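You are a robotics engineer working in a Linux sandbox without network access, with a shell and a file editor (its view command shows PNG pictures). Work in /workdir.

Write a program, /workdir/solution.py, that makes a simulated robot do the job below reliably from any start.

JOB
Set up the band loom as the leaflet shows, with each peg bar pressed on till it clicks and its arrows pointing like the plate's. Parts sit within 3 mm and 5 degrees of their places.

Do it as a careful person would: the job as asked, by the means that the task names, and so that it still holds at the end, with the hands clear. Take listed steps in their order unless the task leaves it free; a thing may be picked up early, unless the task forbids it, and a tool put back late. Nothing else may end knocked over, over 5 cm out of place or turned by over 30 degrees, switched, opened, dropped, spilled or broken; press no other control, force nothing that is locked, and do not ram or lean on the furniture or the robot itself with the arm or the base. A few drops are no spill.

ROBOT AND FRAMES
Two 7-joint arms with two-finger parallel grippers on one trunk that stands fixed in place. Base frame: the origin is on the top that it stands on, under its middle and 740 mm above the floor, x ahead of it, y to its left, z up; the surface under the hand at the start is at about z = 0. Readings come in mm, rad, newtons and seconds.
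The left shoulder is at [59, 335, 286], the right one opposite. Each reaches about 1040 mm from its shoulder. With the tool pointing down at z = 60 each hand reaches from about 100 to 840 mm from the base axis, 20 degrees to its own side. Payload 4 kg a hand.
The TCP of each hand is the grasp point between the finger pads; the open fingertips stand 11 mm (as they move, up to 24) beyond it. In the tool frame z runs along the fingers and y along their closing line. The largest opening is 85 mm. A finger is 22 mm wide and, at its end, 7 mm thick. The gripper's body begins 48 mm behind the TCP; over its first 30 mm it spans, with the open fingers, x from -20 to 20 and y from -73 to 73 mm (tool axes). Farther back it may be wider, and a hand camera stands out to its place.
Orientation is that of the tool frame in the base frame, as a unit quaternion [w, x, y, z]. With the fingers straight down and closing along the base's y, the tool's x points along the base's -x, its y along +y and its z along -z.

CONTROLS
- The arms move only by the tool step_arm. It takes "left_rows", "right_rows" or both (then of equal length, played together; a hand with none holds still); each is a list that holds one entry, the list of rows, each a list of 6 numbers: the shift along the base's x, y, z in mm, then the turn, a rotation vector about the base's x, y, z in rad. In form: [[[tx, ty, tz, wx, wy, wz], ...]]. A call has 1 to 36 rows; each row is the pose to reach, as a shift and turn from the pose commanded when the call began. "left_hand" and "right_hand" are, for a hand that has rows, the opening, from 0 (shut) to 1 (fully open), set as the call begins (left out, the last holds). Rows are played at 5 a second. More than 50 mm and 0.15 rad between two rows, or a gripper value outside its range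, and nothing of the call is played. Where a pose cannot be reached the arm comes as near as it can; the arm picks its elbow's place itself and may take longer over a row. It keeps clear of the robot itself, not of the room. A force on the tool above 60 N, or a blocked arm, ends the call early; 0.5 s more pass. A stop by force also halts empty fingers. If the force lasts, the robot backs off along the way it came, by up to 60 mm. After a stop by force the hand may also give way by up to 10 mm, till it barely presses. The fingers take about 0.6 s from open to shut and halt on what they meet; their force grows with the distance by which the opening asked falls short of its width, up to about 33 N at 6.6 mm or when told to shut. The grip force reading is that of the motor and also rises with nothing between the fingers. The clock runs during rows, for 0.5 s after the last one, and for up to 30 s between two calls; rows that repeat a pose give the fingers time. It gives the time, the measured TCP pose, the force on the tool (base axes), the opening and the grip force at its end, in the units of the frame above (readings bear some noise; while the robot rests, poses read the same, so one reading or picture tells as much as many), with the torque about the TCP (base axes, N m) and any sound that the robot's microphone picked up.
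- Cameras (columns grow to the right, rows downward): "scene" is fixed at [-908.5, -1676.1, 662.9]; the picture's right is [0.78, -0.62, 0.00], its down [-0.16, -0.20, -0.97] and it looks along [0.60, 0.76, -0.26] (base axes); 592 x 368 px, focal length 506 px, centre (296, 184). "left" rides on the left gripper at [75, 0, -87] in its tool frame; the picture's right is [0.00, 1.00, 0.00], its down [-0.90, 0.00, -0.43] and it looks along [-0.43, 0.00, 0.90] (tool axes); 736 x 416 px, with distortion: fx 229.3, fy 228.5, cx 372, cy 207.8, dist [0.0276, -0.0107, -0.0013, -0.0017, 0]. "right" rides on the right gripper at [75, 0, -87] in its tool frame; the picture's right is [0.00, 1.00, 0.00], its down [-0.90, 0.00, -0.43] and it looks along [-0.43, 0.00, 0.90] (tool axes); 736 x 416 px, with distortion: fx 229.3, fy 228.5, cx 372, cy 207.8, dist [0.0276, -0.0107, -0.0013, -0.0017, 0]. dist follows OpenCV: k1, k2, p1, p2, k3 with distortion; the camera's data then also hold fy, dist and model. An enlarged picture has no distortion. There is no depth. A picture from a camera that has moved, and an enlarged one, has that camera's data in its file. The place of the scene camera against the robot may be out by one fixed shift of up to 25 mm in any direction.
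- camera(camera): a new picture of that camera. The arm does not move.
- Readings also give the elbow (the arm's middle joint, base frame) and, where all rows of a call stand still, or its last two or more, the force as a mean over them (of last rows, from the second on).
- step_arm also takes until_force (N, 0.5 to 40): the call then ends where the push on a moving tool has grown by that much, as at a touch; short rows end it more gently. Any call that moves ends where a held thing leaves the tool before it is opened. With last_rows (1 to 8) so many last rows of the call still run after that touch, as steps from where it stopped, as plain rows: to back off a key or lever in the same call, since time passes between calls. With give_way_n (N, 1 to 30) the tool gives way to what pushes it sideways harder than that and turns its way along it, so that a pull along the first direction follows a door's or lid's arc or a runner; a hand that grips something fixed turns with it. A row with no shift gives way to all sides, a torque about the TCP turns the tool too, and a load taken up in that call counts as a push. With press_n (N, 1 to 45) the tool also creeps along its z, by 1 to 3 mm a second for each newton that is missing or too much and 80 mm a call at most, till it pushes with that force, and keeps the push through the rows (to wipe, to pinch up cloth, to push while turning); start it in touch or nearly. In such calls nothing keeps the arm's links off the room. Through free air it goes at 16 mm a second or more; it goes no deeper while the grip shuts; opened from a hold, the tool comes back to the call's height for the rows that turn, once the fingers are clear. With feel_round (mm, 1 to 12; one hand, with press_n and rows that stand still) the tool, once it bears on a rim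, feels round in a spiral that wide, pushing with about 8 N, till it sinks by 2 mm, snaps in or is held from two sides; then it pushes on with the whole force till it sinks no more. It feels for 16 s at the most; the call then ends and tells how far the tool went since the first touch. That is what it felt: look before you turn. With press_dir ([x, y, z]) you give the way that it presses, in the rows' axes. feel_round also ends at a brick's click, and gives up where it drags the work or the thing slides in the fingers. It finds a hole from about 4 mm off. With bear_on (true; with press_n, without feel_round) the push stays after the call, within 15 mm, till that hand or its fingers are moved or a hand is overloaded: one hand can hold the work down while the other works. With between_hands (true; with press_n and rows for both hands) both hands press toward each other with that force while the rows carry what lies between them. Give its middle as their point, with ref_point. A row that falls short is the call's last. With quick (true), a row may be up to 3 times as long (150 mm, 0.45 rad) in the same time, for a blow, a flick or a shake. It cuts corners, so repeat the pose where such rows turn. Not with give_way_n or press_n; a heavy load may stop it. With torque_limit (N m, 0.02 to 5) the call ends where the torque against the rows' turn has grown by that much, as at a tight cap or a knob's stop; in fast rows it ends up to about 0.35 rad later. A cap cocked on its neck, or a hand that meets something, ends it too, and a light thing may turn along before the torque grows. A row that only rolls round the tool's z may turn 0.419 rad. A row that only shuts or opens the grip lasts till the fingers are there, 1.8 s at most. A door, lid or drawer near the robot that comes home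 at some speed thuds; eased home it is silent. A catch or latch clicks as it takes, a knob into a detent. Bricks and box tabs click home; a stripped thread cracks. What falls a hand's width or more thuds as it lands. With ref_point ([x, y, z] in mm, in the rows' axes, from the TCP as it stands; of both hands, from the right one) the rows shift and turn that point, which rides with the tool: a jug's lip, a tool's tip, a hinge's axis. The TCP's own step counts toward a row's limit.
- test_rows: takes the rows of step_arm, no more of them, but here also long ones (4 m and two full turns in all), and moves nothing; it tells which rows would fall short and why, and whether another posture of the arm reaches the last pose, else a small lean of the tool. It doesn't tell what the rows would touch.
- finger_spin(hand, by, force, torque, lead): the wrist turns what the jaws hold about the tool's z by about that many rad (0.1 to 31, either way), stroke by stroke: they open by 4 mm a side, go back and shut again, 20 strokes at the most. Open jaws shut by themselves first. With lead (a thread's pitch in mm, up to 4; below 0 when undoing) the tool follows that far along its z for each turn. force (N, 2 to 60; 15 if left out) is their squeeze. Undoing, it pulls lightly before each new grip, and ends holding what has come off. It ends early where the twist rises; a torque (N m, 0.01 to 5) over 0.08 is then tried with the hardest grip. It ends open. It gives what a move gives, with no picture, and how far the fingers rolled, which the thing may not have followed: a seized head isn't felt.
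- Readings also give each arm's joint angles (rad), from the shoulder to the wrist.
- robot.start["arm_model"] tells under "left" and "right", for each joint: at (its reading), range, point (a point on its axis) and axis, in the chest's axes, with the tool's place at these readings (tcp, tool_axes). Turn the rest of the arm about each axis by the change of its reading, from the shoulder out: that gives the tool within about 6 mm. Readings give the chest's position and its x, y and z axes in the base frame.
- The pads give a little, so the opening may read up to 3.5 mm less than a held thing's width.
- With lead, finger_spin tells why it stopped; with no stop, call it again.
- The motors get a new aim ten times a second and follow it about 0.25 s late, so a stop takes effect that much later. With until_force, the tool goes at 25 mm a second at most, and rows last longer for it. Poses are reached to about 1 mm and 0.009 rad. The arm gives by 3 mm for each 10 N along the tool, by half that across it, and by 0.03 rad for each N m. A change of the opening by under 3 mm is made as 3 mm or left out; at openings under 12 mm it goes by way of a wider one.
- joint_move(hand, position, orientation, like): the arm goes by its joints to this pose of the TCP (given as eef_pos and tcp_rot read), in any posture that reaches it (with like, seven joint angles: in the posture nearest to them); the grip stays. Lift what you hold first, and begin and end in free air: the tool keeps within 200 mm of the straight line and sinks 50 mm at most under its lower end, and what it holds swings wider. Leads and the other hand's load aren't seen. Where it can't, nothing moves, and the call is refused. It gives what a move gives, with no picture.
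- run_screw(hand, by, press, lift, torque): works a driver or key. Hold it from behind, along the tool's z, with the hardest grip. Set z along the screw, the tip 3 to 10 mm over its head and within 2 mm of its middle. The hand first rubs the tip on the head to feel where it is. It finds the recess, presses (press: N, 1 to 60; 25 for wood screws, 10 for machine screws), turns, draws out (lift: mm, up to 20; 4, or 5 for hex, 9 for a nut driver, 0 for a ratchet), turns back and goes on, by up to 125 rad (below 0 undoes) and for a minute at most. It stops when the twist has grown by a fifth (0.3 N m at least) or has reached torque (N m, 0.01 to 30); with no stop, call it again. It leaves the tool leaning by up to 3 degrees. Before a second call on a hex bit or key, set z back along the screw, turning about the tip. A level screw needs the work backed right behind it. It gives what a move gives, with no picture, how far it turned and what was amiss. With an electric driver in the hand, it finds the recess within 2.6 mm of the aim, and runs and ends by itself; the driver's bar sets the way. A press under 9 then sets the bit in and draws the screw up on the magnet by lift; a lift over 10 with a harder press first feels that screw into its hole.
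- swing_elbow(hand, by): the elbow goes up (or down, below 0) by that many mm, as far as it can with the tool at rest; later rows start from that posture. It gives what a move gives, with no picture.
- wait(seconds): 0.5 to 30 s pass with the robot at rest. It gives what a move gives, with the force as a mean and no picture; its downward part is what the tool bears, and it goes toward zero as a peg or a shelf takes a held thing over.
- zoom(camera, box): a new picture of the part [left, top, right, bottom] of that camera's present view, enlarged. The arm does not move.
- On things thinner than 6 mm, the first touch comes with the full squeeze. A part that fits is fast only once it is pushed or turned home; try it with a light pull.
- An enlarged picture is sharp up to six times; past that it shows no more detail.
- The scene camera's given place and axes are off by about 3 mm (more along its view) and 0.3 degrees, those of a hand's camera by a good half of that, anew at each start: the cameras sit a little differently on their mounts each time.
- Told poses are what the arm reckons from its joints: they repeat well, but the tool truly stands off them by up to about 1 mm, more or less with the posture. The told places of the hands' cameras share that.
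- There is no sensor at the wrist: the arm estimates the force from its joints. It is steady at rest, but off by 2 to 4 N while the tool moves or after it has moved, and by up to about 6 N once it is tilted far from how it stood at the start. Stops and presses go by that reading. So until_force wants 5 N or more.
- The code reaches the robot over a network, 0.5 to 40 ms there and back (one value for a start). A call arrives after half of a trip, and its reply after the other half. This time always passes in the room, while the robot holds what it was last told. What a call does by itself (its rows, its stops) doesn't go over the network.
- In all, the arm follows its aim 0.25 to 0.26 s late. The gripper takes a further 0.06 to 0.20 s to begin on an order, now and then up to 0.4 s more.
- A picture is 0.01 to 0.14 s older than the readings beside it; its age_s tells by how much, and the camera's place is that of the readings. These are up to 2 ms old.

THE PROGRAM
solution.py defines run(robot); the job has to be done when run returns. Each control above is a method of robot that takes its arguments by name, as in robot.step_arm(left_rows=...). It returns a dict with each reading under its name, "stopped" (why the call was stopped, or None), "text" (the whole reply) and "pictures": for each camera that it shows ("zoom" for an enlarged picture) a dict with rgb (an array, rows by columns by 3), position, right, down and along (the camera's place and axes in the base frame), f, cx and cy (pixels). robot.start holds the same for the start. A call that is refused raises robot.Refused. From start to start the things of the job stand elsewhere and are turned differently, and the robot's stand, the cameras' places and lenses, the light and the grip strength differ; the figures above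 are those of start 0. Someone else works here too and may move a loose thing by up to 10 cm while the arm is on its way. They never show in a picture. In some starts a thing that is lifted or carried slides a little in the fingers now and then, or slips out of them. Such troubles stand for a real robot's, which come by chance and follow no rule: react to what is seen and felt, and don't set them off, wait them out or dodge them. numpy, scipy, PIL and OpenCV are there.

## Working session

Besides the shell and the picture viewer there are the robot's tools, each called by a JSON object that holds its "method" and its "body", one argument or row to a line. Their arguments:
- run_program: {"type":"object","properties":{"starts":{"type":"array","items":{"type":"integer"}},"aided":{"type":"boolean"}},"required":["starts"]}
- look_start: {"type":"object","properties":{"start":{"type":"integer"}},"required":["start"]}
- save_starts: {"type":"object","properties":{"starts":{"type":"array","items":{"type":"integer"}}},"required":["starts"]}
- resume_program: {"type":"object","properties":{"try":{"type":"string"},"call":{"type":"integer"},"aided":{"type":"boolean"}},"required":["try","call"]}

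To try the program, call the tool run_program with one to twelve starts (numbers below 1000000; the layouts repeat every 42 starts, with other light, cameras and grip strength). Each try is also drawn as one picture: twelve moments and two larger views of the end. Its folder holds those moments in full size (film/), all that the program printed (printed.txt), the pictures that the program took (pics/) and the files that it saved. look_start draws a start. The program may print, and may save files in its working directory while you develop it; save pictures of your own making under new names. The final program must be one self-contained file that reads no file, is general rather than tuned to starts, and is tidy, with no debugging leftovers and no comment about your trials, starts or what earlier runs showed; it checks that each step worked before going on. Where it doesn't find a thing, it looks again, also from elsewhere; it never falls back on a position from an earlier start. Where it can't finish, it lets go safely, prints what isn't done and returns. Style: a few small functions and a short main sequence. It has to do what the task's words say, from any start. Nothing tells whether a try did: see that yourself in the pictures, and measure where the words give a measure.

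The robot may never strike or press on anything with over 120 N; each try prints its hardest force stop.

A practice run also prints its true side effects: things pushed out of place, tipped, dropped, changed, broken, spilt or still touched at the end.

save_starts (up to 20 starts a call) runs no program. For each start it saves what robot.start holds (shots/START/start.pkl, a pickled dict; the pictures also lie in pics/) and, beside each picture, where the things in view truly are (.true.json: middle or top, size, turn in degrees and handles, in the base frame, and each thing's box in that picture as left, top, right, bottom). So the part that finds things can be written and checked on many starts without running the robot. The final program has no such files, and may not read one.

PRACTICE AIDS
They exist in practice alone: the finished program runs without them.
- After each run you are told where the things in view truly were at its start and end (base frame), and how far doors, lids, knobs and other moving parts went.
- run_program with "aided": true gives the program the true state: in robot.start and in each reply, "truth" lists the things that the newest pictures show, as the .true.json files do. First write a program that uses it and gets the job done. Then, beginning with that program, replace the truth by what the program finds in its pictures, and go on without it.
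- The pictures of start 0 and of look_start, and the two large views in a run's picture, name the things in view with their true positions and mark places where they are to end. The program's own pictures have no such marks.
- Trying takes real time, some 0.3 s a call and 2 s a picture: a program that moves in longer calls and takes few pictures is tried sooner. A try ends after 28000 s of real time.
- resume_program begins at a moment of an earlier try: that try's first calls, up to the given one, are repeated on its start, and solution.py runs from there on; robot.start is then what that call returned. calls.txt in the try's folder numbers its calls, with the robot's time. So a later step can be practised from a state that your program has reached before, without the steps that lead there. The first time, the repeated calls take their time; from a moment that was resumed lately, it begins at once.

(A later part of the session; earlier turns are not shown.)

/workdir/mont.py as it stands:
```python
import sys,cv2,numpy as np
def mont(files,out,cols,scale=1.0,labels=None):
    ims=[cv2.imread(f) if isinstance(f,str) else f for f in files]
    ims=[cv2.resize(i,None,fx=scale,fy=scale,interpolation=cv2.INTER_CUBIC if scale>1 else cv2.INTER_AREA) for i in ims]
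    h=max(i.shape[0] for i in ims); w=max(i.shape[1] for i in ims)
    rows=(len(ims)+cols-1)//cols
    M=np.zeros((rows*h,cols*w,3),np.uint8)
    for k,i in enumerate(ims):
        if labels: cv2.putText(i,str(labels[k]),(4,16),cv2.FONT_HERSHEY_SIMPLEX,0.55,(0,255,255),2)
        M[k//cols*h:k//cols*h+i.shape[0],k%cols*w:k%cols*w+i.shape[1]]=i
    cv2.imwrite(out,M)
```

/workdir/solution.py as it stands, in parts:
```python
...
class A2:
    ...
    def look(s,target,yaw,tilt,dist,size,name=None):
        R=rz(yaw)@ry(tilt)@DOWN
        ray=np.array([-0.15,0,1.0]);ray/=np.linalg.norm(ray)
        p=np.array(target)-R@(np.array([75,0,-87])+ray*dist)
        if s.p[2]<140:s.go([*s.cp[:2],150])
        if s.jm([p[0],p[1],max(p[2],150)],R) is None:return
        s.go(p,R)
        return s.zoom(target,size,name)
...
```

View /workdir/v/a.png

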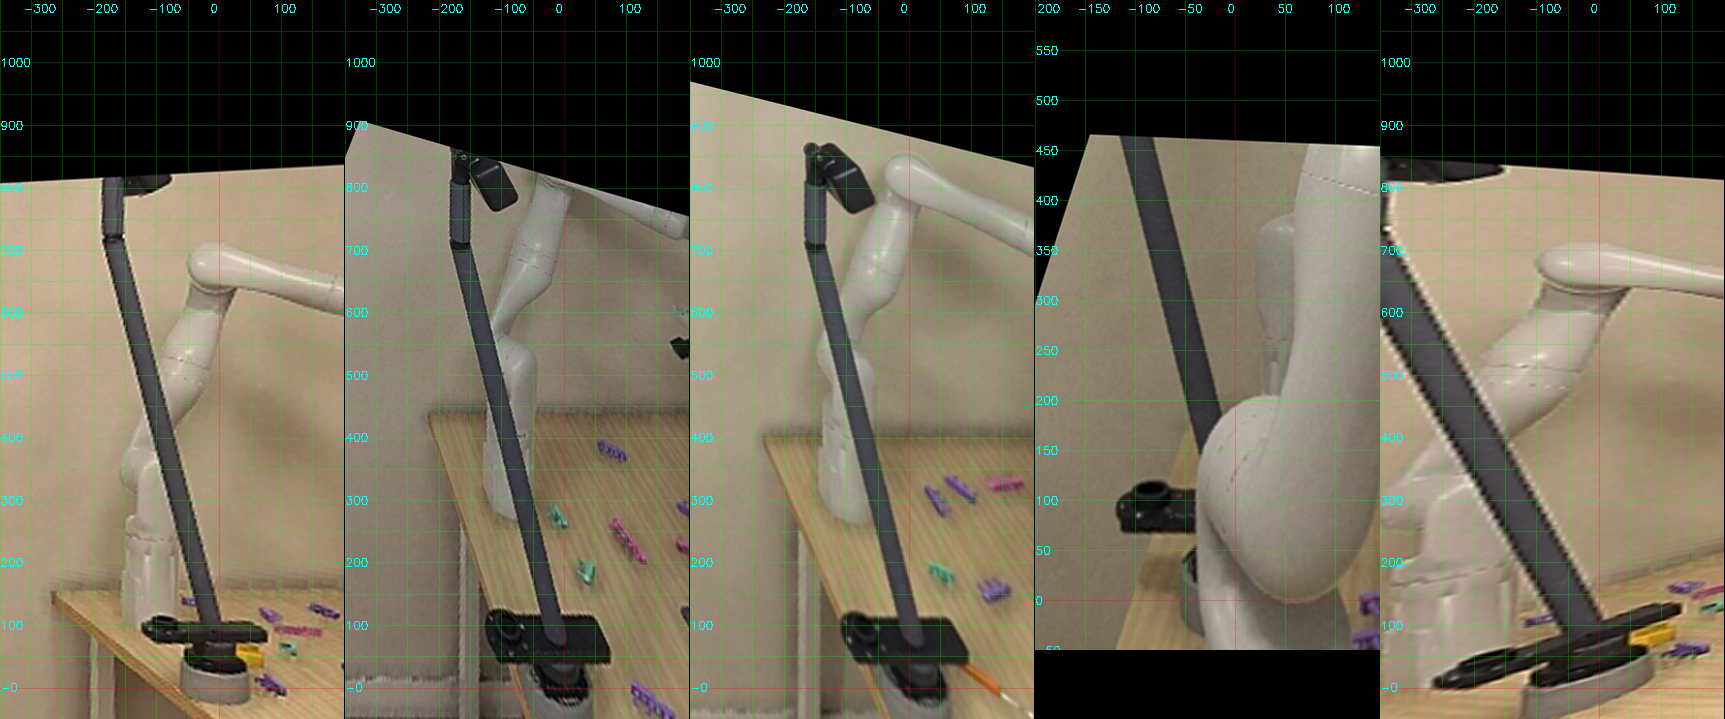

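View /workdir/v/b.png

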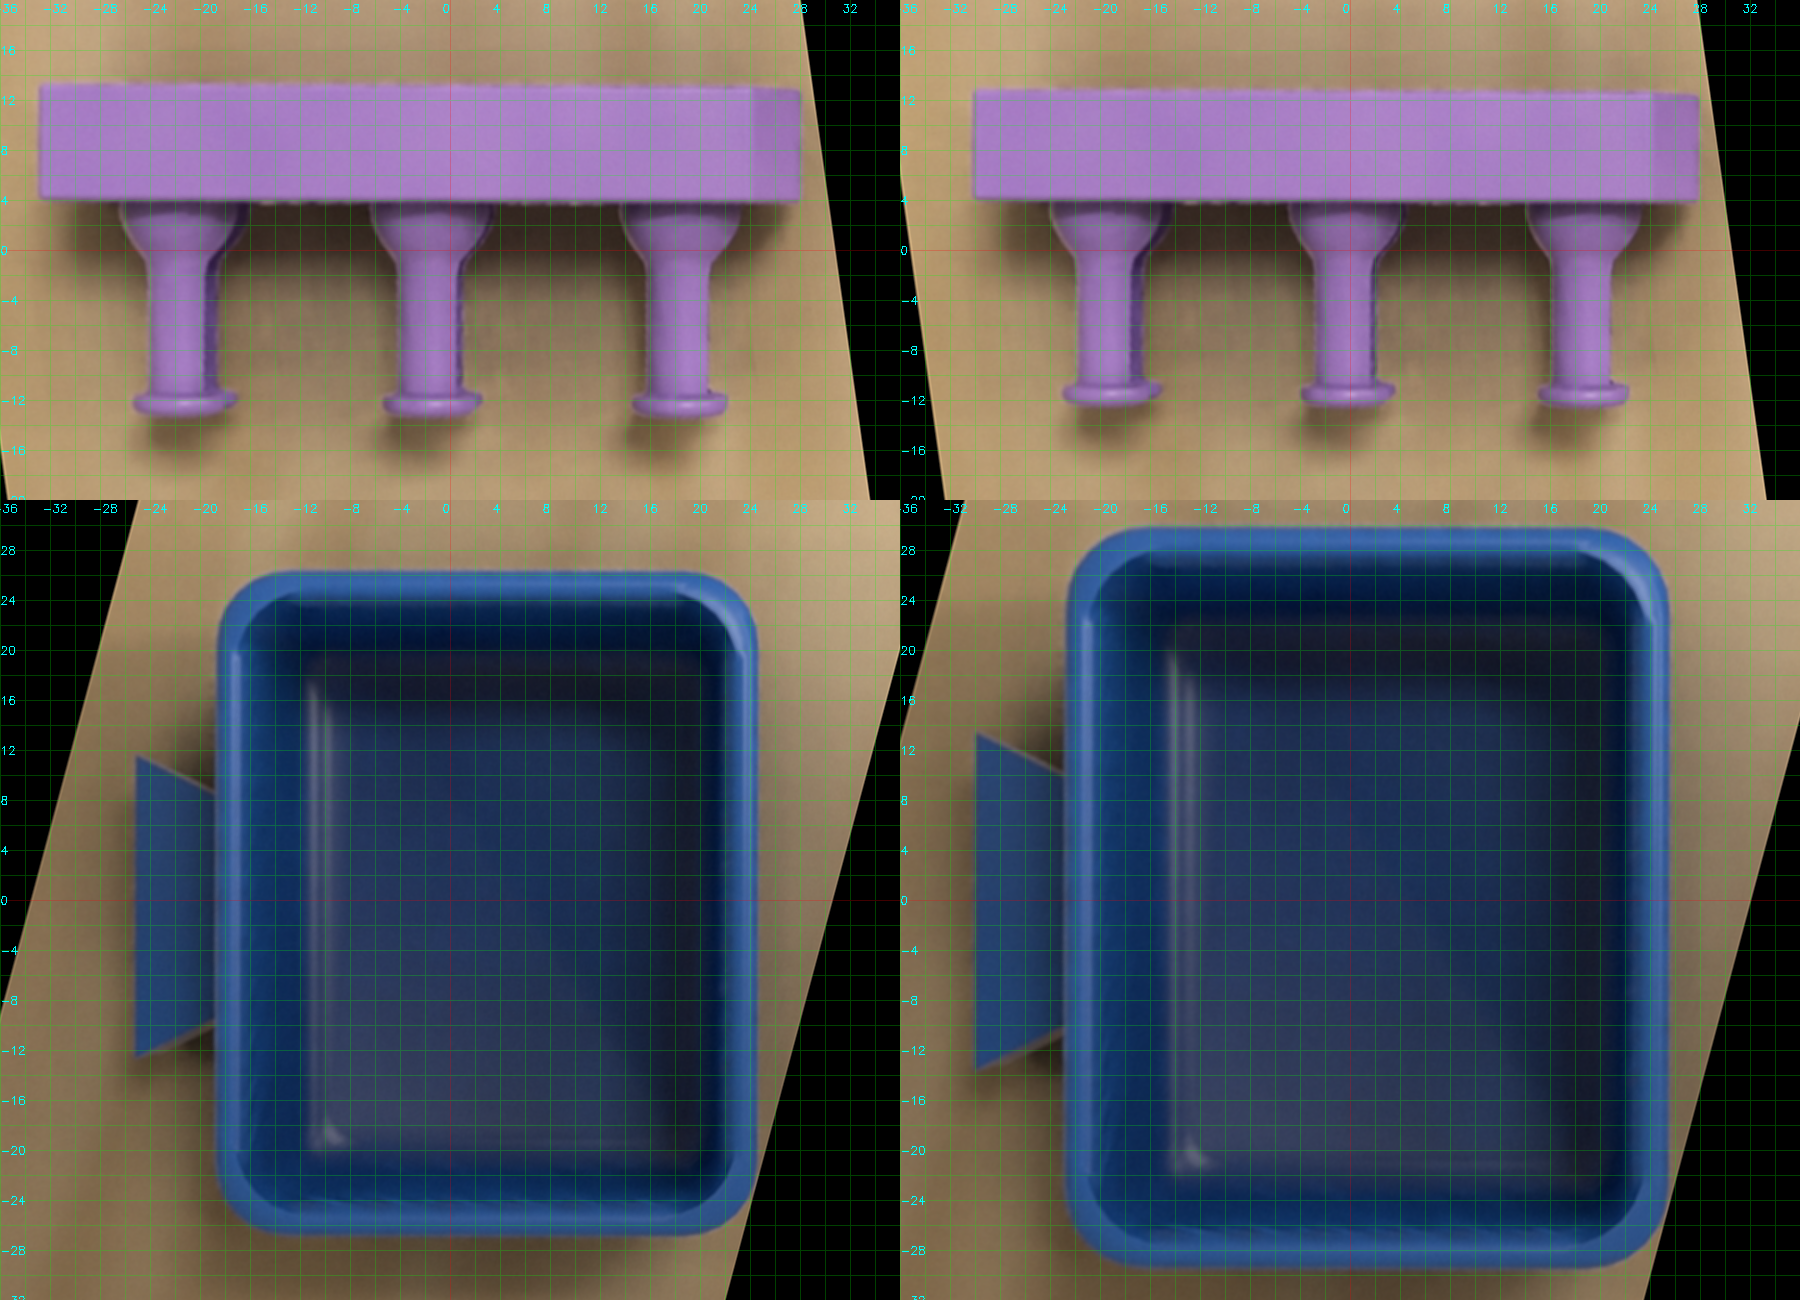

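```bash
cd /workdir
mkdir -p src && cat > src/00_head.py <<'E'
"""Sets up the band loom as its leaflet shows: 15 peg bars, then the hook and the two cups.

Lengths are in mm. Poses are 4x4 matrices in the base frame.
"""
import itertools
from dataclasses import dataclass

import cv2
import numpy as np
from scipy.spatial.transform import Rotation

cv2.setNumThreads(1)


# ---------------------------------------------------------------- poses

def spin(axis, angles):
    """Rotation matrices about a coordinate axis (0, 1, 2), for angles in rad."""
    c, s = np.cos(angles), np.sin(angles)
    i, j = (axis + 1) % 3, (axis + 2) % 3
    R = np.zeros(np.shape(angles) + (3, 3))
    R[..., axis, axis] = 1
    R[..., i, i], R[..., i, j], R[..., j, i], R[..., j, j] = c, -s, s, c
    return R


def pose(x=0.0, y=0.0, z=0.0, yaw=0.0, pitch=0.0, roll=0.0):
    """A shift followed by turns (degrees) about z, y and x."""
    T = np.eye(4)
    T[:3, :3] = spin(2, np.radians(yaw)) @ spin(1, np.radians(pitch)) @ spin(0, np.radians(roll))
    T[:3, 3] = x, y, z
    return T


def twist(v):
    """The pose of a shift v[:3] and a rotation vector v[3:]."""
    T = np.eye(4)
    T[:3, :3] = cv2.Rodrigues(np.array(v[3:], float))[0]
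    T[:3, 3] = v[:3]
    return T


def shifted(T, by):
    T = T.copy()
    T[..., :3, 3] += by
    return T


def apply(T, points):
    return points @ np.swapaxes(T[..., :3, :3], -1, -2) + T[..., None, :3, 3]


def change(A, B):
    """Shift and rotation vector, in base axes, that lead from A to B."""
    turn = Rotation.from_matrix(B[:3, :3] @ A[:3, :3].T).as_rotvec()
    return np.r_[B[:3, 3] - A[:3, 3], turn]


def gap(A, B):
    """Distance (mm) and angle (degrees) between two poses."""
    d = change(A, B)
    return np.linalg.norm(d[:3]), np.degrees(np.linalg.norm(d[3:]))


inv, norm = np.linalg.inv, np.linalg.norm
UP = np.array([0.0, 0.0, 1.0])
DOWN = pose(roll=180)       # fingers down, camera on the +x side


class Setback(Exception):
    """A step did not work; the job goes on with a fresh look."""

E
cat > src/20_kin.py <<'E'

# ---------------------------------------------------------------- the robot's shape

UPPER_ARM, FOREARM, HAND = 420.8, 314.4, 309.5
SHOULDER = {"left": np.array([60.0, 330, 286]), "right": np.array([60.0, -330, 286])}
JOINT_SIGN = {"left": np.array([-1, 1, 1, 1, 1, 1, 1]), "right": np.array([1, 1, -1, 1, -1, 1, -1])}
JOINT_LOW = np.array([-2.2, -0.7, -1.7, 0.35, -2.5, 0.3, -2.93])
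JOINT_HIGH = np.array([2.2, 1.7, 1.7, 2.43, 2.5, 1.95, 2.93])
SWINGS = (0.0, -0.5, 0.5, -1.0, 1.0)    # choices of the third joint, which swings the elbow
FLANGE = np.diag([-1.0, -1, 1])
CAMERA_AT = np.array([75.0, 0, -87])


def forward(side, q):
    """Tool poses and elbow places for rows of joint angles."""
    upper = spin(2, q[:, 0]) @ spin(1, q[:, 1])
    fore = upper @ spin(2, q[:, 2]) @ spin(1, q[:, 3])
    R = fore @ spin(2, q[:, 4]) @ spin(1, q[:, 5]) @ spin(2, q[:, 6]) @ FLANGE
    elbow = SHOULDER[side] + UPPER_ARM * upper[:, :, 2]
    T = np.tile(np.eye(4), (len(q), 1, 1))
    T[:, :3, :3], T[:, :3, 3] = R, elbow + FOREARM * fore[:, :, 2] + HAND * R[:, :, 2]
    return T, elbow


def inverse(side, T, swing):
    """Joint angles for tool poses and elbow swings; NaN where out of reach."""
    w = T[..., :3, 3] - HAND * T[..., :3, 2] - SHOULDER[side]
    with np.errstate(invalid="ignore"):
        q4 = np.arccos(((w ** 2).sum(-1) - UPPER_ARM ** 2 - FOREARM ** 2) / (2 * UPPER_ARM * FOREARM))
        q3, q4 = np.broadcast_arrays(swing, q4)
        out, aside = FOREARM * np.sin(q4) * np.cos(q3), FOREARM * np.sin(q4) * np.sin(q3)
        ahead = np.sqrt(w[..., 0] ** 2 + w[..., 1] ** 2 - aside ** 2)
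        q1 = np.arctan2(w[..., 1], w[..., 0]) - np.arctan2(aside, ahead)
        q2 = np.arctan2(ahead, w[..., 2]) - np.arctan2(out, UPPER_ARM + FOREARM * np.cos(q4))
        fore = spin(2, q1) @ spin(1, q2) @ spin(2, q3) @ spin(1, q4)
        M = np.swapaxes(fore, -1, -2) @ T[..., :3, :3] @ FLANGE
        return np.stack([q1, q2, q3, q4, np.arctan2(M[..., 1, 2], M[..., 0, 2]), np.arccos(M[..., 2, 2]),
                         np.arctan2(M[..., 2, 1], -M[..., 2, 0])], -1)


def within_limits(q):
    return ((q > JOINT_LOW) & (q < JOINT_HIGH)).all(-1)


def predict(side, q, poses):
    """The joint path of step_arm along tool poses: it always takes the smallest joint step."""
    path = [q]
    for T in poses:
        before, here, after = ((inverse(side, T, q[2] + np.array([-0.05, 0, 0.05])) - q) ** 2).sum(1)
        q = inverse(side, T, q[2] + 0.025 * (before - after) / (before - 2 * here + after))
        path.append(q)
    return np.array(path)


def fingertip(opening):
    """How far the fingertips stand beyond the TCP."""
    return np.sqrt(57.15 ** 2 - (opening / 2 - 5) ** 2) - 32.2


def hand_balls(opening):
    """Balls (x, y, z, radius with margin) that wrap the hand, in the tool frame."""
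    tip, half = fingertip(opening), opening / 2
    finger = [(x, half + 3.5, tip - 3.5, 3.5) for x in (-7.5, 0, 7.5)]
    finger += [(x, half + 6, tip - back, 7.5) for x in (-4, 4) for back in (14, 24, 34)]
    finger += [(x, y, z, 17) for x in (-5, 5) for y, z in ((half + 16, tip - 54), (half / 2 + 38, -56))]
    finger += [(0, 58, -78, 21), (-47, 8, -84, 18), (-47, 8, -104, 18), (82, 6, -97, 26), (58, 26, -147, 26)]
    body = [(0, 0, -74, 30), (55, 0, -115, 18)] + [(0, 0, -z, 48) for z in (120, 155, 190, 230, 270)]
    return np.array(finger + [(x, -y, z, r) for x, y, z, r in finger] + body + [(0, 0, -HAND, 62)])


def robot_balls(side, q, hand):
    """Centres and radii of the balls round an arm and its hand, for rows of joint angles."""
    T, elbow = forward(side, q)
    wrist = T[:, :3, 3] - HAND * T[:, :3, 2]
    links = [SHOULDER[side] + t * (elbow - SHOULDER[side]) for t in (0.5, 0.67, 0.84, 1)]
    links += [elbow + t * (wrist - elbow) for t in (0.2, 0.4, 0.6, 0.8)]
    centres = np.concatenate([apply(T, hand[:, :3]), np.stack(links, 1)], 1)
    return centres, np.r_[hand[:, 3], 80, 80, 85, 90, 80, 65, 62, 62]


def block(T, half, radius=0.0):
    """An obstacle: a box with these half sizes, grown by a radius."""
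    return np.r_[T[:3, :3].ravel(), T[:3, 3] @ T[:3, :3], half, radius]


def rod(a, b, radius):
    a, b = np.array(a, float), np.array(b, float)
    d = b - a
    T = pose(*(a + b) / 2, yaw=np.degrees(np.arctan2(d[1], d[0])), pitch=-np.degrees(np.arcsin(d[2] / norm(d))))
    return block(T, (norm(d) / 2, 0, 0), radius)


def clearance(centres, radii, blocks):
    """The least distance between each set of balls and the obstacles."""
    B = np.array(blocks, np.float32)
    axes = B[:, :9].reshape(-1, 3, 3).transpose(1, 2, 0).reshape(3, -1)
    local = (centres.astype(np.float32) @ axes).reshape(centres.shape[:2] + (3, len(B)))
    out = np.abs(local - B[:, 9:12].T) - B[:, 12:15].T
    distance = np.sqrt((np.maximum(out, 0) ** 2).sum(2)) + np.minimum(out.max(2), 0) - B[:, 15]
    return (distance.min(2) - radii).min(1)


TRUNK = [rod((0, 0, -40), (0, 0, 15), 64), block(pose(-22, 0, 87), (102, 25, 18), 10),
         rod((0, 0, 100), (-165, 0, 720), 35), rod((-165, 0, 720), (-110, 0, 830), 70)]
TRUNK += [rod((60, y, 0), (60, y, 200), 54) for y in (330, -330)]
TRUNK += [rod((60, y, 230), (60, y, 300), 68) for y in (330, -330)]
TABLE = block(pose(z=-50), (3000, 3000, 49))

E
cat > src/30_arm.py <<'E'

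# ---------------------------------------------------------------- moving an arm

class Arm:
    """One arm with its gripper and camera."""

    def __init__(self, robot, side):
        self.robot, self.side = robot, side
        self.mount = np.eye(4)      # the camera's true seat against its told one, in the tool frame
        self.calibrated = False
        self.read(robot.start)

    def read(self, reply):
        w, x, y, z = reply[self.side + "_tcp_rot"]
        self.tool = pose(*reply[self.side + "_eef_pos"])
        self.tool[:3, :3] = Rotation.from_quat([x, y, z, w]).as_matrix()
        self.joints = JOINT_SIGN[self.side] * reply[self.side + "_joint angles"]
        self.opening = reply[self.side + "_grip_width"]
        self.push = reply[self.side + "_wrist_force"][2]
        self.reply = reply
        return reply

    def posture(self):
        """The joint angles of the simple arm model at the present tool pose."""
        q = inverse(self.side, self.tool, self.joints[2])
        return q if np.abs(q - self.joints).max() < 0.3 else self.joints

    def play(self, poses, opening=None, **options):
        """Moves through tool poses; tells why the arm stopped early, if it did."""
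        if opening is not None:
            options[self.side + "_hand"] = float(np.clip(opening / 85, 0, 1))
        for first in range(0, len(poses), 36):
            options[self.side + "_rows"] = [[change(self.tool, T).tolist() for T in poses[first:first + 36]]]
            if self.read(self.robot.step_arm(**options))["stopped"]:
                return self.reply["stopped"]
        return None

    def straight(self, goal, step=45.0):
        """Poses along the straight way to a goal, close enough together for rows."""
        d = change(self.tool, goal)
        n = int(max(norm(d[:3]) / step, norm(d[3:]) / 0.13)) + 1
        turned = [twist(np.r_[0, 0, 0, d[3:] * k / n]) for k in range(1, n + 1)]
        return [shifted(R @ shifted(self.tool, -self.tool[:3, 3]), self.tool[:3, 3] + d[:3] * (k + 1) / n)
                for k, R in enumerate(turned)]

    def line(self, goal, opening=None, step=45.0, **options):
        return self.play(self.straight(goal, step), opening, **options)

    def set_joints(self, q, goal):
        x, y, z, w = Rotation.from_matrix(goal[:3, :3]).as_quat().tolist()
        try:
            self.read(self.robot.joint_move(hand=self.side, position=goal[:3, 3].tolist(), orientation=[w, x, y, z],
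                                            like=(JOINT_SIGN[self.side] * q).tolist()))
        except self.robot.Refused as refusal:
            return str(refusal)
        return self.reply["stopped"]

    def follow(self, way, is_clear, then=(), opening=None):
        """Moves along a joint path, by rows if the elbow will behave and else by joint moves."""
        poses = forward(self.side, way)[0]
        rows, last = [], self.tool
        for T, following in zip(poses, poses[1:]):
            far, turn = gap(last, following)
            if far > 47 or turn > 8.2:
                rows.append(last := T)
        rows.append(poses[-1])
        likely = predict(self.side, way[0], rows + list(then))
        smooth = np.abs(np.diff(likely[:len(rows) + 1], axis=0)).max() < 0.4
        if smooth and abs(likely[len(rows), 2] - way[-1, 2]) < 0.9 and is_clear(likely):
            return self.play(rows, opening)
        covered = np.r_[0, np.abs(np.diff(way, axis=0)).max(1).cumsum()]
        legs = int(covered[-1] / 0.8) + 1
        for k in range(1, legs + 1):
            i = np.abs(covered - covered[-1] * k / legs).argmin()
            if stopped := self.set_joints(way[i], poses[i]):
                return stopped
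        return self.play([poses[-1]], opening)

    def blocks(self, q):
        """This arm as an obstacle to the other one."""
        (T,), (elbow,) = forward(self.side, q[None])
        wrist = T[:3, 3] - HAND * T[:3, 2]
        return [rod(SHOULDER[self.side], elbow, 75), rod(elbow, wrist, 65), rod(wrist, T[:3, 3], 60),
                block(T @ pose(20, 0, -70), (80, 75, 95), 15)]


def joint_line(*postures):
    legs = [np.linspace(a, b, int(np.abs(b - a).max() / 0.012) + 2)[1:] for a, b in zip(postures, postures[1:])]
    return np.vstack([postures[0]] + legs)

E
cat > build.sh <<'E'
#!/bin/bash
cd /workdir
cat src/*.py "$@" > solution.py && python3 -m py_compile solution.py && wc -l solution.py
E
chmod +x build.sh
cat > x_survey.py <<'E'
import pickle,time
def run(robot):
    arms={s:Arm(robot,s) for s in('left','right')};out=[]
    py=[t for t in robot.start['truth'] if t['name']=='loom plate'][0]['centre'] if 'truth' in robot.start else None
    log=open('log.txt','w')
    def snap(a,name):
        r=robot.camera(camera=a.side);p=r['pictures'][a.side];p['tool']=a.tool;p['side']=a.side;p['truth']=r.get('truth');p['name']=name;p['joints']=a.joints
        out.append(p)
    def go(a,T,first=False,sw=0):
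        q=inverse(a.side,T,sw);t=a.reply['t']
        if not within_limits(q):print('limit',a.side,T[:3,3],q.round(2));return False
        st=a.set_joints(q,T) if first else a.follow(joint_line(a.posture(),q),lambda Q:within_limits(Q).all())
        print(a.side,T[:3,3].round(),round(a.reply['t']-t,1),a.joints.round(2),np.round(gap(a.tool,T),2),st,file=log)
        if st:print(st)
        return True
    L,R=arms['left'],arms['right']
    def st(a,x,y,z=330,pitch=0):return pose(x,y,z,yaw=-90 if a.side=='left' else 90,pitch=pitch)@DOWN
    go(L,st(L,370,330),True);go(R,st(R,370,-330),True)
    snap(L,'s');snap(R,'s')
    if py[1]+330>430:go(L,st(L,370,py[1]+330));snap(L,'s')
    go(L,st(L,370,50));snap(L,'s')
    for a in(L,R):
        if a is R:
            go(L,st(L,340,330,390))
            go(R,st(R,370,-50));snap(R,'s')
        if norm(np.array(py[:2])-SHOULDER[a.side][:2])>640:continue
        az=np.degrees(np.arctan2(py[1]-SHOULDER[a.side][1],py[0]-60));sg=-1 if a is L else 1
        for yaw in(sg*100,0,-sg*100):
            T=pose(py[0]-20,py[1],170,yaw=az+yaw)@DOWN
            if go(a,T):snap(a,'c')
    pickle.dump(out,open('shots.pkl','wb'))
E
./build.sh x_survey.py
```

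```text
301 solution.py
```

{"method": "run_program", "body": {
  "starts": [5,8,12,17,20,21],
  "aided": true
}}

```text
start 5: the program ran to its end; ended at 33 s after 21 calls; force stops 0; side effects: none; picture: runs/010_start5/film.png
truly, at the start (base frame, mm): loom plate middle [375.0, 0.0, 11.0], turned -90.0 degrees; band cup middle [558.0, 356.0, 13.0], turned 94.0 degrees; band cup middle [331.0, -264.0, 13.0], turned -165.0 degrees; band hook middle [211.0, -194.0, 7.0], turned 94.0 degrees; short peg bar middle [216.0, -42.0, 8.0], turned -59.0 degrees; long peg bar middle [498.0, -284.0, 8.0], turned 49.0 degrees; short peg bar middle [327.0, -350.0, 8.0], turned 177.0 degrees; medium peg bar middle [402.0, -197.0, 8.0], turned 172.0 degrees; medium peg bar middle [176.0, -390.0, 8.0], turned 172.0 degrees; medium peg bar middle [585.0, 273.0, 8.0], turned 111.0 degrees; long peg bar middle [446.0, -398.0, 8.0], turned -6.0 degrees; short peg bar middle [259.0, -346.0, 8.0], turned 138.0 degrees; long peg bar middle [386.0, 226.0, 8.0], turned 164.0 degrees; medium peg bar middle [142.0, -15.0, 8.0], turned -45.0 degrees; medium peg bar middle [334.0, 430.0, 8.0], turned -39.0 degrees; medium peg bar middle [430.0, 295.0, 8.0], turned 134.0 degrees
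truly, at the end (base frame, mm): loom plate middle [375.0, 0.0, 11.0], turned -90.0 degrees; band cup middle [558.0, 356.0, 13.0], turned 94.0 degrees; band cup middle [331.0, -264.0, 13.0], turned -165.0 degrees; band hook middle [211.0, -194.0, 7.0], turned 94.0 degrees; short peg bar middle [216.0, -42.0, 8.0], turned -59.0 degrees; long peg bar middle [498.0, -284.0, 8.0], turned 49.0 degrees; short peg bar middle [327.0, -350.0, 8.0], turned 177.0 degrees; medium peg bar middle [402.0, -197.0, 8.0], turned 172.0 degrees; medium peg bar middle [176.0, -390.0, 8.0], turned 172.0 degrees; medium peg bar middle [585.0, 273.0, 8.0], turned 111.0 degrees; long peg bar middle [446.0, -398.0, 8.0], turned -6.0 degrees; short peg bar middle [259.0, -346.0, 8.0], turned 138.0 degrees; long peg bar middle [386.0, 226.0, 8.0], turned 164.0 degrees; medium peg bar middle [142.0, -15.0, 8.0], turned -45.0 degrees; medium peg bar middle [334.0, 430.0, 8.0], turned -39.0 degrees; medium peg bar middle [430.0, 295.0, 8.0], turned 134.0 degrees

start 8: the program ran to its end; ended at 42 s after 21 calls; force stops 0; side effects: none; picture: runs/010_start8/film.png
truly, at the start (base frame, mm): loom plate middle [325.0, 100.0, 11.0], turned -90.0 degrees; band cup middle [322.0, 424.0, 13.0], turned -85.0 degrees; band cup middle [272.0, -105.0, 13.0], turned -6.0 degrees; band hook middle [137.0, 22.0, 7.0], turned 54.0 degrees; short peg bar middle [448.0, -87.0, 8.0], turned -103.0 degrees; long peg bar middle [260.0, -195.0, 8.0], turned -116.0 degrees; short peg bar middle [432.0, -204.0, 8.0], turned -37.0 degrees; medium peg bar middle [194.0, -102.0, 8.0], turned -65.0 degrees; medium peg bar middle [372.0, -152.0, 8.0], turned 90.0 degrees; medium peg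 bar middle [198.0, 338.0, 8.0], turned 34.0 degrees; long peg bar middle [79.0, -200.0, 8.0], turned -137.0 degrees; short peg bar middle [358.0, -80.0, 8.0], turned 120.0 degrees; long peg bar middle [485.0, 451.0, 8.0], turned -158.0 degrees; medium peg bar middle [96.0, 227.0, 8.0], turned -152.0 degrees; medium peg bar middle [332.0, 571.0, 8.0], turned 105.0 degrees; medium peg bar middle [400.0, 273.0, 8.0], turned 54.0 degrees
truly, at the end (base frame, mm): loom plate middle [325.0, 100.0, 11.0], turned -90.0 degrees; band cup middle [322.0, 424.0, 13.0], turned -85.0 degrees; band cup middle [272.0, -105.0, 13.0], turned -6.0 degrees; band hook middle [137.0, 22.0, 7.0], turned 54.0 degrees; short peg bar middle [448.0, -87.0, 8.0], turned -103.0 degrees; long peg bar middle [260.0, -195.0, 8.0], turned -116.0 degrees; short peg bar middle [432.0, -204.0, 8.0], turned -37.0 degrees; medium peg bar middle [194.0, -102.0, 8.0], turned -65.0 degrees; medium peg bar middle [372.0, -152.0, 8.0], turned 90.0 degrees; medium peg bar middle [198.0, 338.0, 8.0], turned 34.0 degrees; long peg bar middle [79.0, -200.0, 8.0], turned -137.0 degrees; short peg bar middle [358.0, -80.0, 8.0], turned 120.0 degrees; long peg bar middle [485.0, 451.0, 8.0], turned -158.0 degrees; medium peg bar middle [96.0, 227.0, 8.0], turned -152.0 degrees; medium peg bar middle [332.0, 571.0, 8.0], turned 105.0 degrees; medium peg bar middle [400.0, 273.0, 8.0], turned 54.0 degrees

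start 12: the program ran to its end; ended at 37 s after 17 calls; force stops 0; side effects: none; picture: runs/010_start12/film.png
truly, at the start (base frame, mm): loom plate middle [333.0, 290.0, 11.0], turned -91.0 degrees; band cup middle [402.0, 476.0, 13.0], turned 8.0 degrees; band cup middle [267.0, 85.0, 13.0], turned 102.0 degrees; short peg bar middle [408.0, 76.0, 8.0], turned 137.0 degrees; long peg bar middle [221.0, -30.0, 8.0], turned 100.0 degrees; short peg bar middle [337.0, -4.0, 8.0], turned 65.0 degrees; medium peg bar middle [469.0, 5.0, 8.0], turned -163.0 degrees; medium peg bar middle [345.0, -109.0, 8.0], turned -130.0 degrees; medium peg bar middle [270.0, 679.0, 8.0], turned -134.0 degrees; long peg bar middle [-19.0, 208.0, 8.0], turned 45.0 degrees; short peg bar middle [185.0, 165.0, 8.0], turned 59.0 degrees; long peg bar middle [297.0, 497.0, 8.0], turned -4.0 degrees; medium peg bar middle [396.0, 566.0, 8.0], turned 97.0 degrees; medium peg bar middle [498.0, 624.0, 8.0], turned 125.0 degrees; short peg bar middle [209.0, 565.0, 8.0], turned 137.0 degrees; long peg bar middle [159.0, 258.0, 8.0], turned 52.0 degrees
truly, at the end (base frame, mm): loom plate middle [333.0, 290.0, 11.0], turned -91.0 degrees; band cup middle [402.0, 476.0, 13.0], turned 8.0 degrees; band cup middle [267.0, 85.0, 13.0], turned 102.0 degrees; band hook middle [86.0, 491.0, 7.0], turned 126.0 degrees; short peg bar middle [408.0, 76.0, 8.0], turned 137.0 degrees; long peg bar middle [221.0, -30.0, 8.0], turned 100.0 degrees; short peg bar middle [337.0, -4.0, 8.0], turned 65.0 degrees; medium peg bar middle [469.0, 5.0, 8.0], turned -163.0 degrees; medium peg bar middle [345.0, -109.0, 8.0], turned -130.0 degrees; medium peg bar middle [270.0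, 679.0, 8.0], turned -134.0 degrees; long peg bar middle [-19.0, 208.0, 8.0], turned 45.0 degrees; short peg bar middle [185.0, 165.0, 8.0], turned 59.0 degrees; long peg bar middle [297.0, 497.0, 8.0], turned -4.0 degrees; medium peg bar middle [396.0, 566.0, 8.0], turned 97.0 degrees; medium peg bar middle [498.0, 624.0, 8.0], turned 125.0 degrees; short peg bar middle [209.0, 565.0, 8.0], turned 137.0 degrees

start 17: the program ran to its end; ended at 37 s after 17 calls; force stops 0; side effects: none; picture: runs/010_start17/film.png
truly, at the start (base frame, mm): loom plate middle [320.0, 277.0, 11.0], turned 180.0 degrees; band cup middle [410.0, 454.0, 13.0], turned -76.0 degrees; band cup middle [355.0, -5.0, 13.0], turned 78.0 degrees; band hook middle [133.0, 341.0, 7.0], turned -91.0 degrees; short peg bar middle [491.0, -80.0, 8.0], turned -70.0 degrees; long peg bar middle [206.0, 89.0, 8.0], turned -109.0 degrees; short peg bar middle [334.0, -127.0, 8.0], turned -121.0 degrees; medium peg bar middle [389.0, 92.0, 8.0], turned 80.0 degrees; medium peg bar middle [146.0, -37.0, 8.0], turned -49.0 degrees; medium peg bar middle [231.0, 593.0, 8.0], turned 73.0 degrees; long peg bar middle [5.0, 110.0, 8.0], turned 172.0 degrees; short peg bar middle [474.0, -2.0, 8.0], turned -38.0 degrees; long peg bar middle [286.0, 737.0, 8.0], turned -120.0 degrees; medium peg bar middle [216.0, 454.0, 8.0], turned 138.0 degrees; medium peg bar middle [330.0, 448.0, 8.0], turned -44.0 degrees; medium peg bar middle [202.0, 671.0, 8.0], turned -31.0 degrees
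truly, at the end (base frame, mm): loom plate middle [320.0, 277.0, 11.0], turned 180.0 degrees; band cup middle [410.0, 454.0, 13.0], turned -76.0 degrees; band cup middle [355.0, -5.0, 13.0], turned 78.0 degrees; band hook middle [133.0, 341.0, 7.0], turned -91.0 degrees; short peg bar middle [491.0, -80.0, 8.0], turned -70.0 degrees; long peg bar middle [206.0, 89.0, 8.0], turned -109.0 degrees; short peg bar middle [334.0, -127.0, 8.0], turned -121.0 degrees; medium peg bar middle [389.0, 92.0, 8.0], turned 80.0 degrees; medium peg bar middle [146.0, -37.0, 8.0], turned -49.0 degrees; long peg bar middle [5.0, 110.0, 8.0], turned 172.0 degrees; short peg bar middle [474.0, -2.0, 8.0], turned -38.0 degrees; medium peg bar middle [216.0, 454.0, 8.0], turned 138.0 degrees; medium peg bar middle [330.0, 448.0, 8.0], turned -44.0 degrees; short peg bar middle [81.0, 637.0, 8.0], turned 77.0 degrees; long peg bar middle [364.0, 555.0, 8.0], turned 103.0 degrees; short divider middle [363.0, -225.0, 19.0], turned -90.0 degrees

start 20: the program ran to its end; ended at 41 s after 21 calls; force stops 0; side effects: none; picture: runs/010_start20/film.png
truly, at the start (base frame, mm): loom plate middle [388.0, -55.0, 11.0], turned -92.0 degrees; band cup middle [408.0, 245.0, 13.0], turned -145.0 degrees; band cup middle [420.0, -294.0, 13.0], turned -54.0 degrees; band hook middle [136.0, -204.0, 7.0], turned -70.0 degrees; short peg bar middle [352.0, -445.0, 8.0], turned 0.0 degrees; long peg bar middle [313.0, -317.0, 8.0], turned 6.0 degrees; short peg bar middle [179.0, -336.0, 8.0], turned -157.0 degrees; medium peg bar middle [270.0, -386.0, 8.0], turned 110.0 degrees; medium peg bar middle [350.0, -381.0, 8.0], turned -39.0 degrees; medium peg bar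 middle [459.0, 356.0, 8.0], turned 91.0 degrees; long peg bar middle [226.0, -20.0, 8.0], turned 151.0 degrees; short peg bar middle [445.0, -406.0, 8.0], turned -66.0 degrees; medium peg bar middle [301.0, 264.0, 8.0], turned 112.0 degrees; medium peg bar middle [507.0, 264.0, 8.0], turned -63.0 degrees; short peg bar middle [306.0, 126.0, 8.0], turned 112.0 degrees; short peg bar middle [373.0, 143.0, 8.0], turned -84.0 degrees
truly, at the end (base frame, mm): loom plate middle [388.0, -55.0, 11.0], turned -92.0 degrees; band cup middle [408.0, 245.0, 13.0], turned -145.0 degrees; band cup middle [420.0, -294.0, 13.0], turned -54.0 degrees; band hook middle [136.0, -204.0, 7.0], turned -70.0 degrees; short peg bar middle [352.0, -445.0, 8.0], turned 0.0 degrees; long peg bar middle [313.0, -317.0, 8.0], turned 6.0 degrees; short peg bar middle [179.0, -336.0, 8.0], turned -157.0 degrees; medium peg bar middle [270.0, -386.0, 8.0], turned 110.0 degrees; medium peg bar middle [350.0, -381.0, 8.0], turned -39.0 degrees; medium peg bar middle [459.0, 356.0, 8.0], turned 91.0 degrees; long peg bar middle [226.0, -20.0, 8.0], turned 151.0 degrees; short peg bar middle [445.0, -406.0, 8.0], turned -66.0 degrees; long peg bar middle [109.0, -51.0, 8.0], turned -104.0 degrees; medium peg bar middle [301.0, 264.0, 8.0], turned 112.0 degrees; medium peg bar middle [507.0, 264.0, 8.0], turned -63.0 degrees; medium peg bar middle [87.0, 172.0, 8.0], turned 31.0 degrees

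start 21: the program ran to its end; ended at 41 s after 21 calls; force stops 0; side effects: none; picture: runs/010_start21/film.png
truly, at the start (base frame, mm): loom plate middle [348.0, -89.0, 11.0], turned 90.0 degrees; band cup middle [649.0, 264.0, 13.0], turned -174.0 degrees; band cup middle [469.0, -424.0, 13.0], turned 35.0 degrees; band hook middle [287.0, 221.0, 7.0], turned -112.0 degrees; short peg bar middle [478.0, -290.0, 8.0], turned 68.0 degrees; long peg bar middle [494.0, -174.0, 8.0], turned 124.0 degrees; short peg bar middle [175.0, -328.0, 8.0], turned -117.0 degrees; medium peg bar middle [367.0, -441.0, 8.0], turned -148.0 degrees; medium peg bar middle [285.0, -267.0, 8.0], turned -67.0 degrees; medium peg bar middle [442.0, 402.0, 8.0], turned 120.0 degrees; long peg bar middle [55.0, -175.0, 8.0], turned -83.0 degrees; short peg bar middle [393.0, -335.0, 8.0], turned -145.0 degrees; medium peg bar middle [182.0, 126.0, 8.0], turned -84.0 degrees; medium peg bar middle [365.0, 161.0, 8.0], turned 59.0 degrees; medium peg bar middle [365.0, 255.0, 8.0], turned -102.0 degrees; short peg bar middle [329.0, 337.0, 8.0], turned 44.0 degrees
truly, at the end (base frame, mm): loom plate middle [348.0, -89.0, 11.0], turned 90.0 degrees; band cup middle [649.0, 264.0, 13.0], turned -174.0 degrees; band cup middle [469.0, -424.0, 13.0], turned 35.0 degrees; band hook middle [287.0, 221.0, 7.0], turned -112.0 degrees; short peg bar middle [478.0, -290.0, 8.0], turned 68.0 degrees; long peg bar middle [494.0, -174.0, 8.0], turned 124.0 degrees; short peg bar middle [175.0, -328.0, 8.0], turned -117.0 degrees; medium peg bar middle [367.0, -441.0, 8.0], turned -148.0 degrees; medium peg bar middle [285.0, -267.0, 8.0], turned -67.0 degrees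; long peg bar middle [55.0, -175.0, 8.0], turned -83.0 degrees; short peg bar middle [393.0, -335.0, 8.0], turned -145.0 degrees; long peg bar middle [208.0, -138.0, 8.0], turned 82.0 degrees; medium peg bar middle [182.0, 126.0, 8.0], turned -84.0 degrees; medium peg bar middle [365.0, 161.0, 8.0], turned 59.0 degrees; long peg bar middle [182.0, 6.0, 8.0], turned -119.0 degrees; short peg bar middle [486.0, 135.0, 8.0], turned 128.0 degrees
```

```bash
cd /workdir; cat runs/010_start8/log.txt
python3 -c "
from mont import *
import pickle
ims=[]
for s in (12,17,21):
    D=pickle.load(open(f'runs/010_start{s}/shots.pkl','rb'))
    S=[p for p in D if p['name']=='s'];C=[p for p in D if p['name']=='c']
    ims+=[p['rgb'][...,::-1].copy() for p in (S+C)[:6]]
mont(ims,'v/a.png',3,0.85)
"
```

```text
left [370. 330. 330.] 12.4 [-0.17  0.    0.18  1.78 -0.    1.36  1.58] [0.57 0.16] None
right [ 370. -330.  330.] 15.4 [-0.08  0.01  0.08  1.78 -0.    1.35 -1.57] [0.55 0.11] None
left [370.  50. 330.] 5.8 [-0.63  0.27 -0.13  1.47  0.03  1.41  0.8 ] [0.99 0.3 ] None
left [305. 100. 170.] 2.0 [-0.5   0.27 -0.31  2.06  0.11  0.82  1.6 ] [0.49 0.53] None
left [305. 100. 170.] 3.1 [-0.79  0.26  0.06  2.06 -0.03  0.83 -0.  ] [1.2 0.5] None
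left [305. 100. 170.] 3.2 [-1.1   0.26  0.42  2.08 -0.14  0.84 -1.62] [0.9  0.28] None
left [340. 330. 390.] 4.5 [-0.5  -0.11  0.44  1.68  0.04  1.55  1.52] [0.71 0.11] None
right [370. -50. 330.] 17.7 [ 0.52  0.28  0.28  1.47 -0.08  1.4  -0.76] [1.1 0.2] None
right [305. 100. 170.] 2.5 [ 0.72  0.63  0.53  1.53 -0.35  1.07 -1.43] [1.12 0.4 ] None
right [305. 100. 170.] 3.2 [ 0.99  0.57  0.09  1.53 -0.06  1.04  0.08] [0.63 0.37] None
right [305. 100. 170.] 3.1 [ 1.28  0.58 -0.37  1.55  0.22  1.06  1.59] [0.85 0.32] None
```

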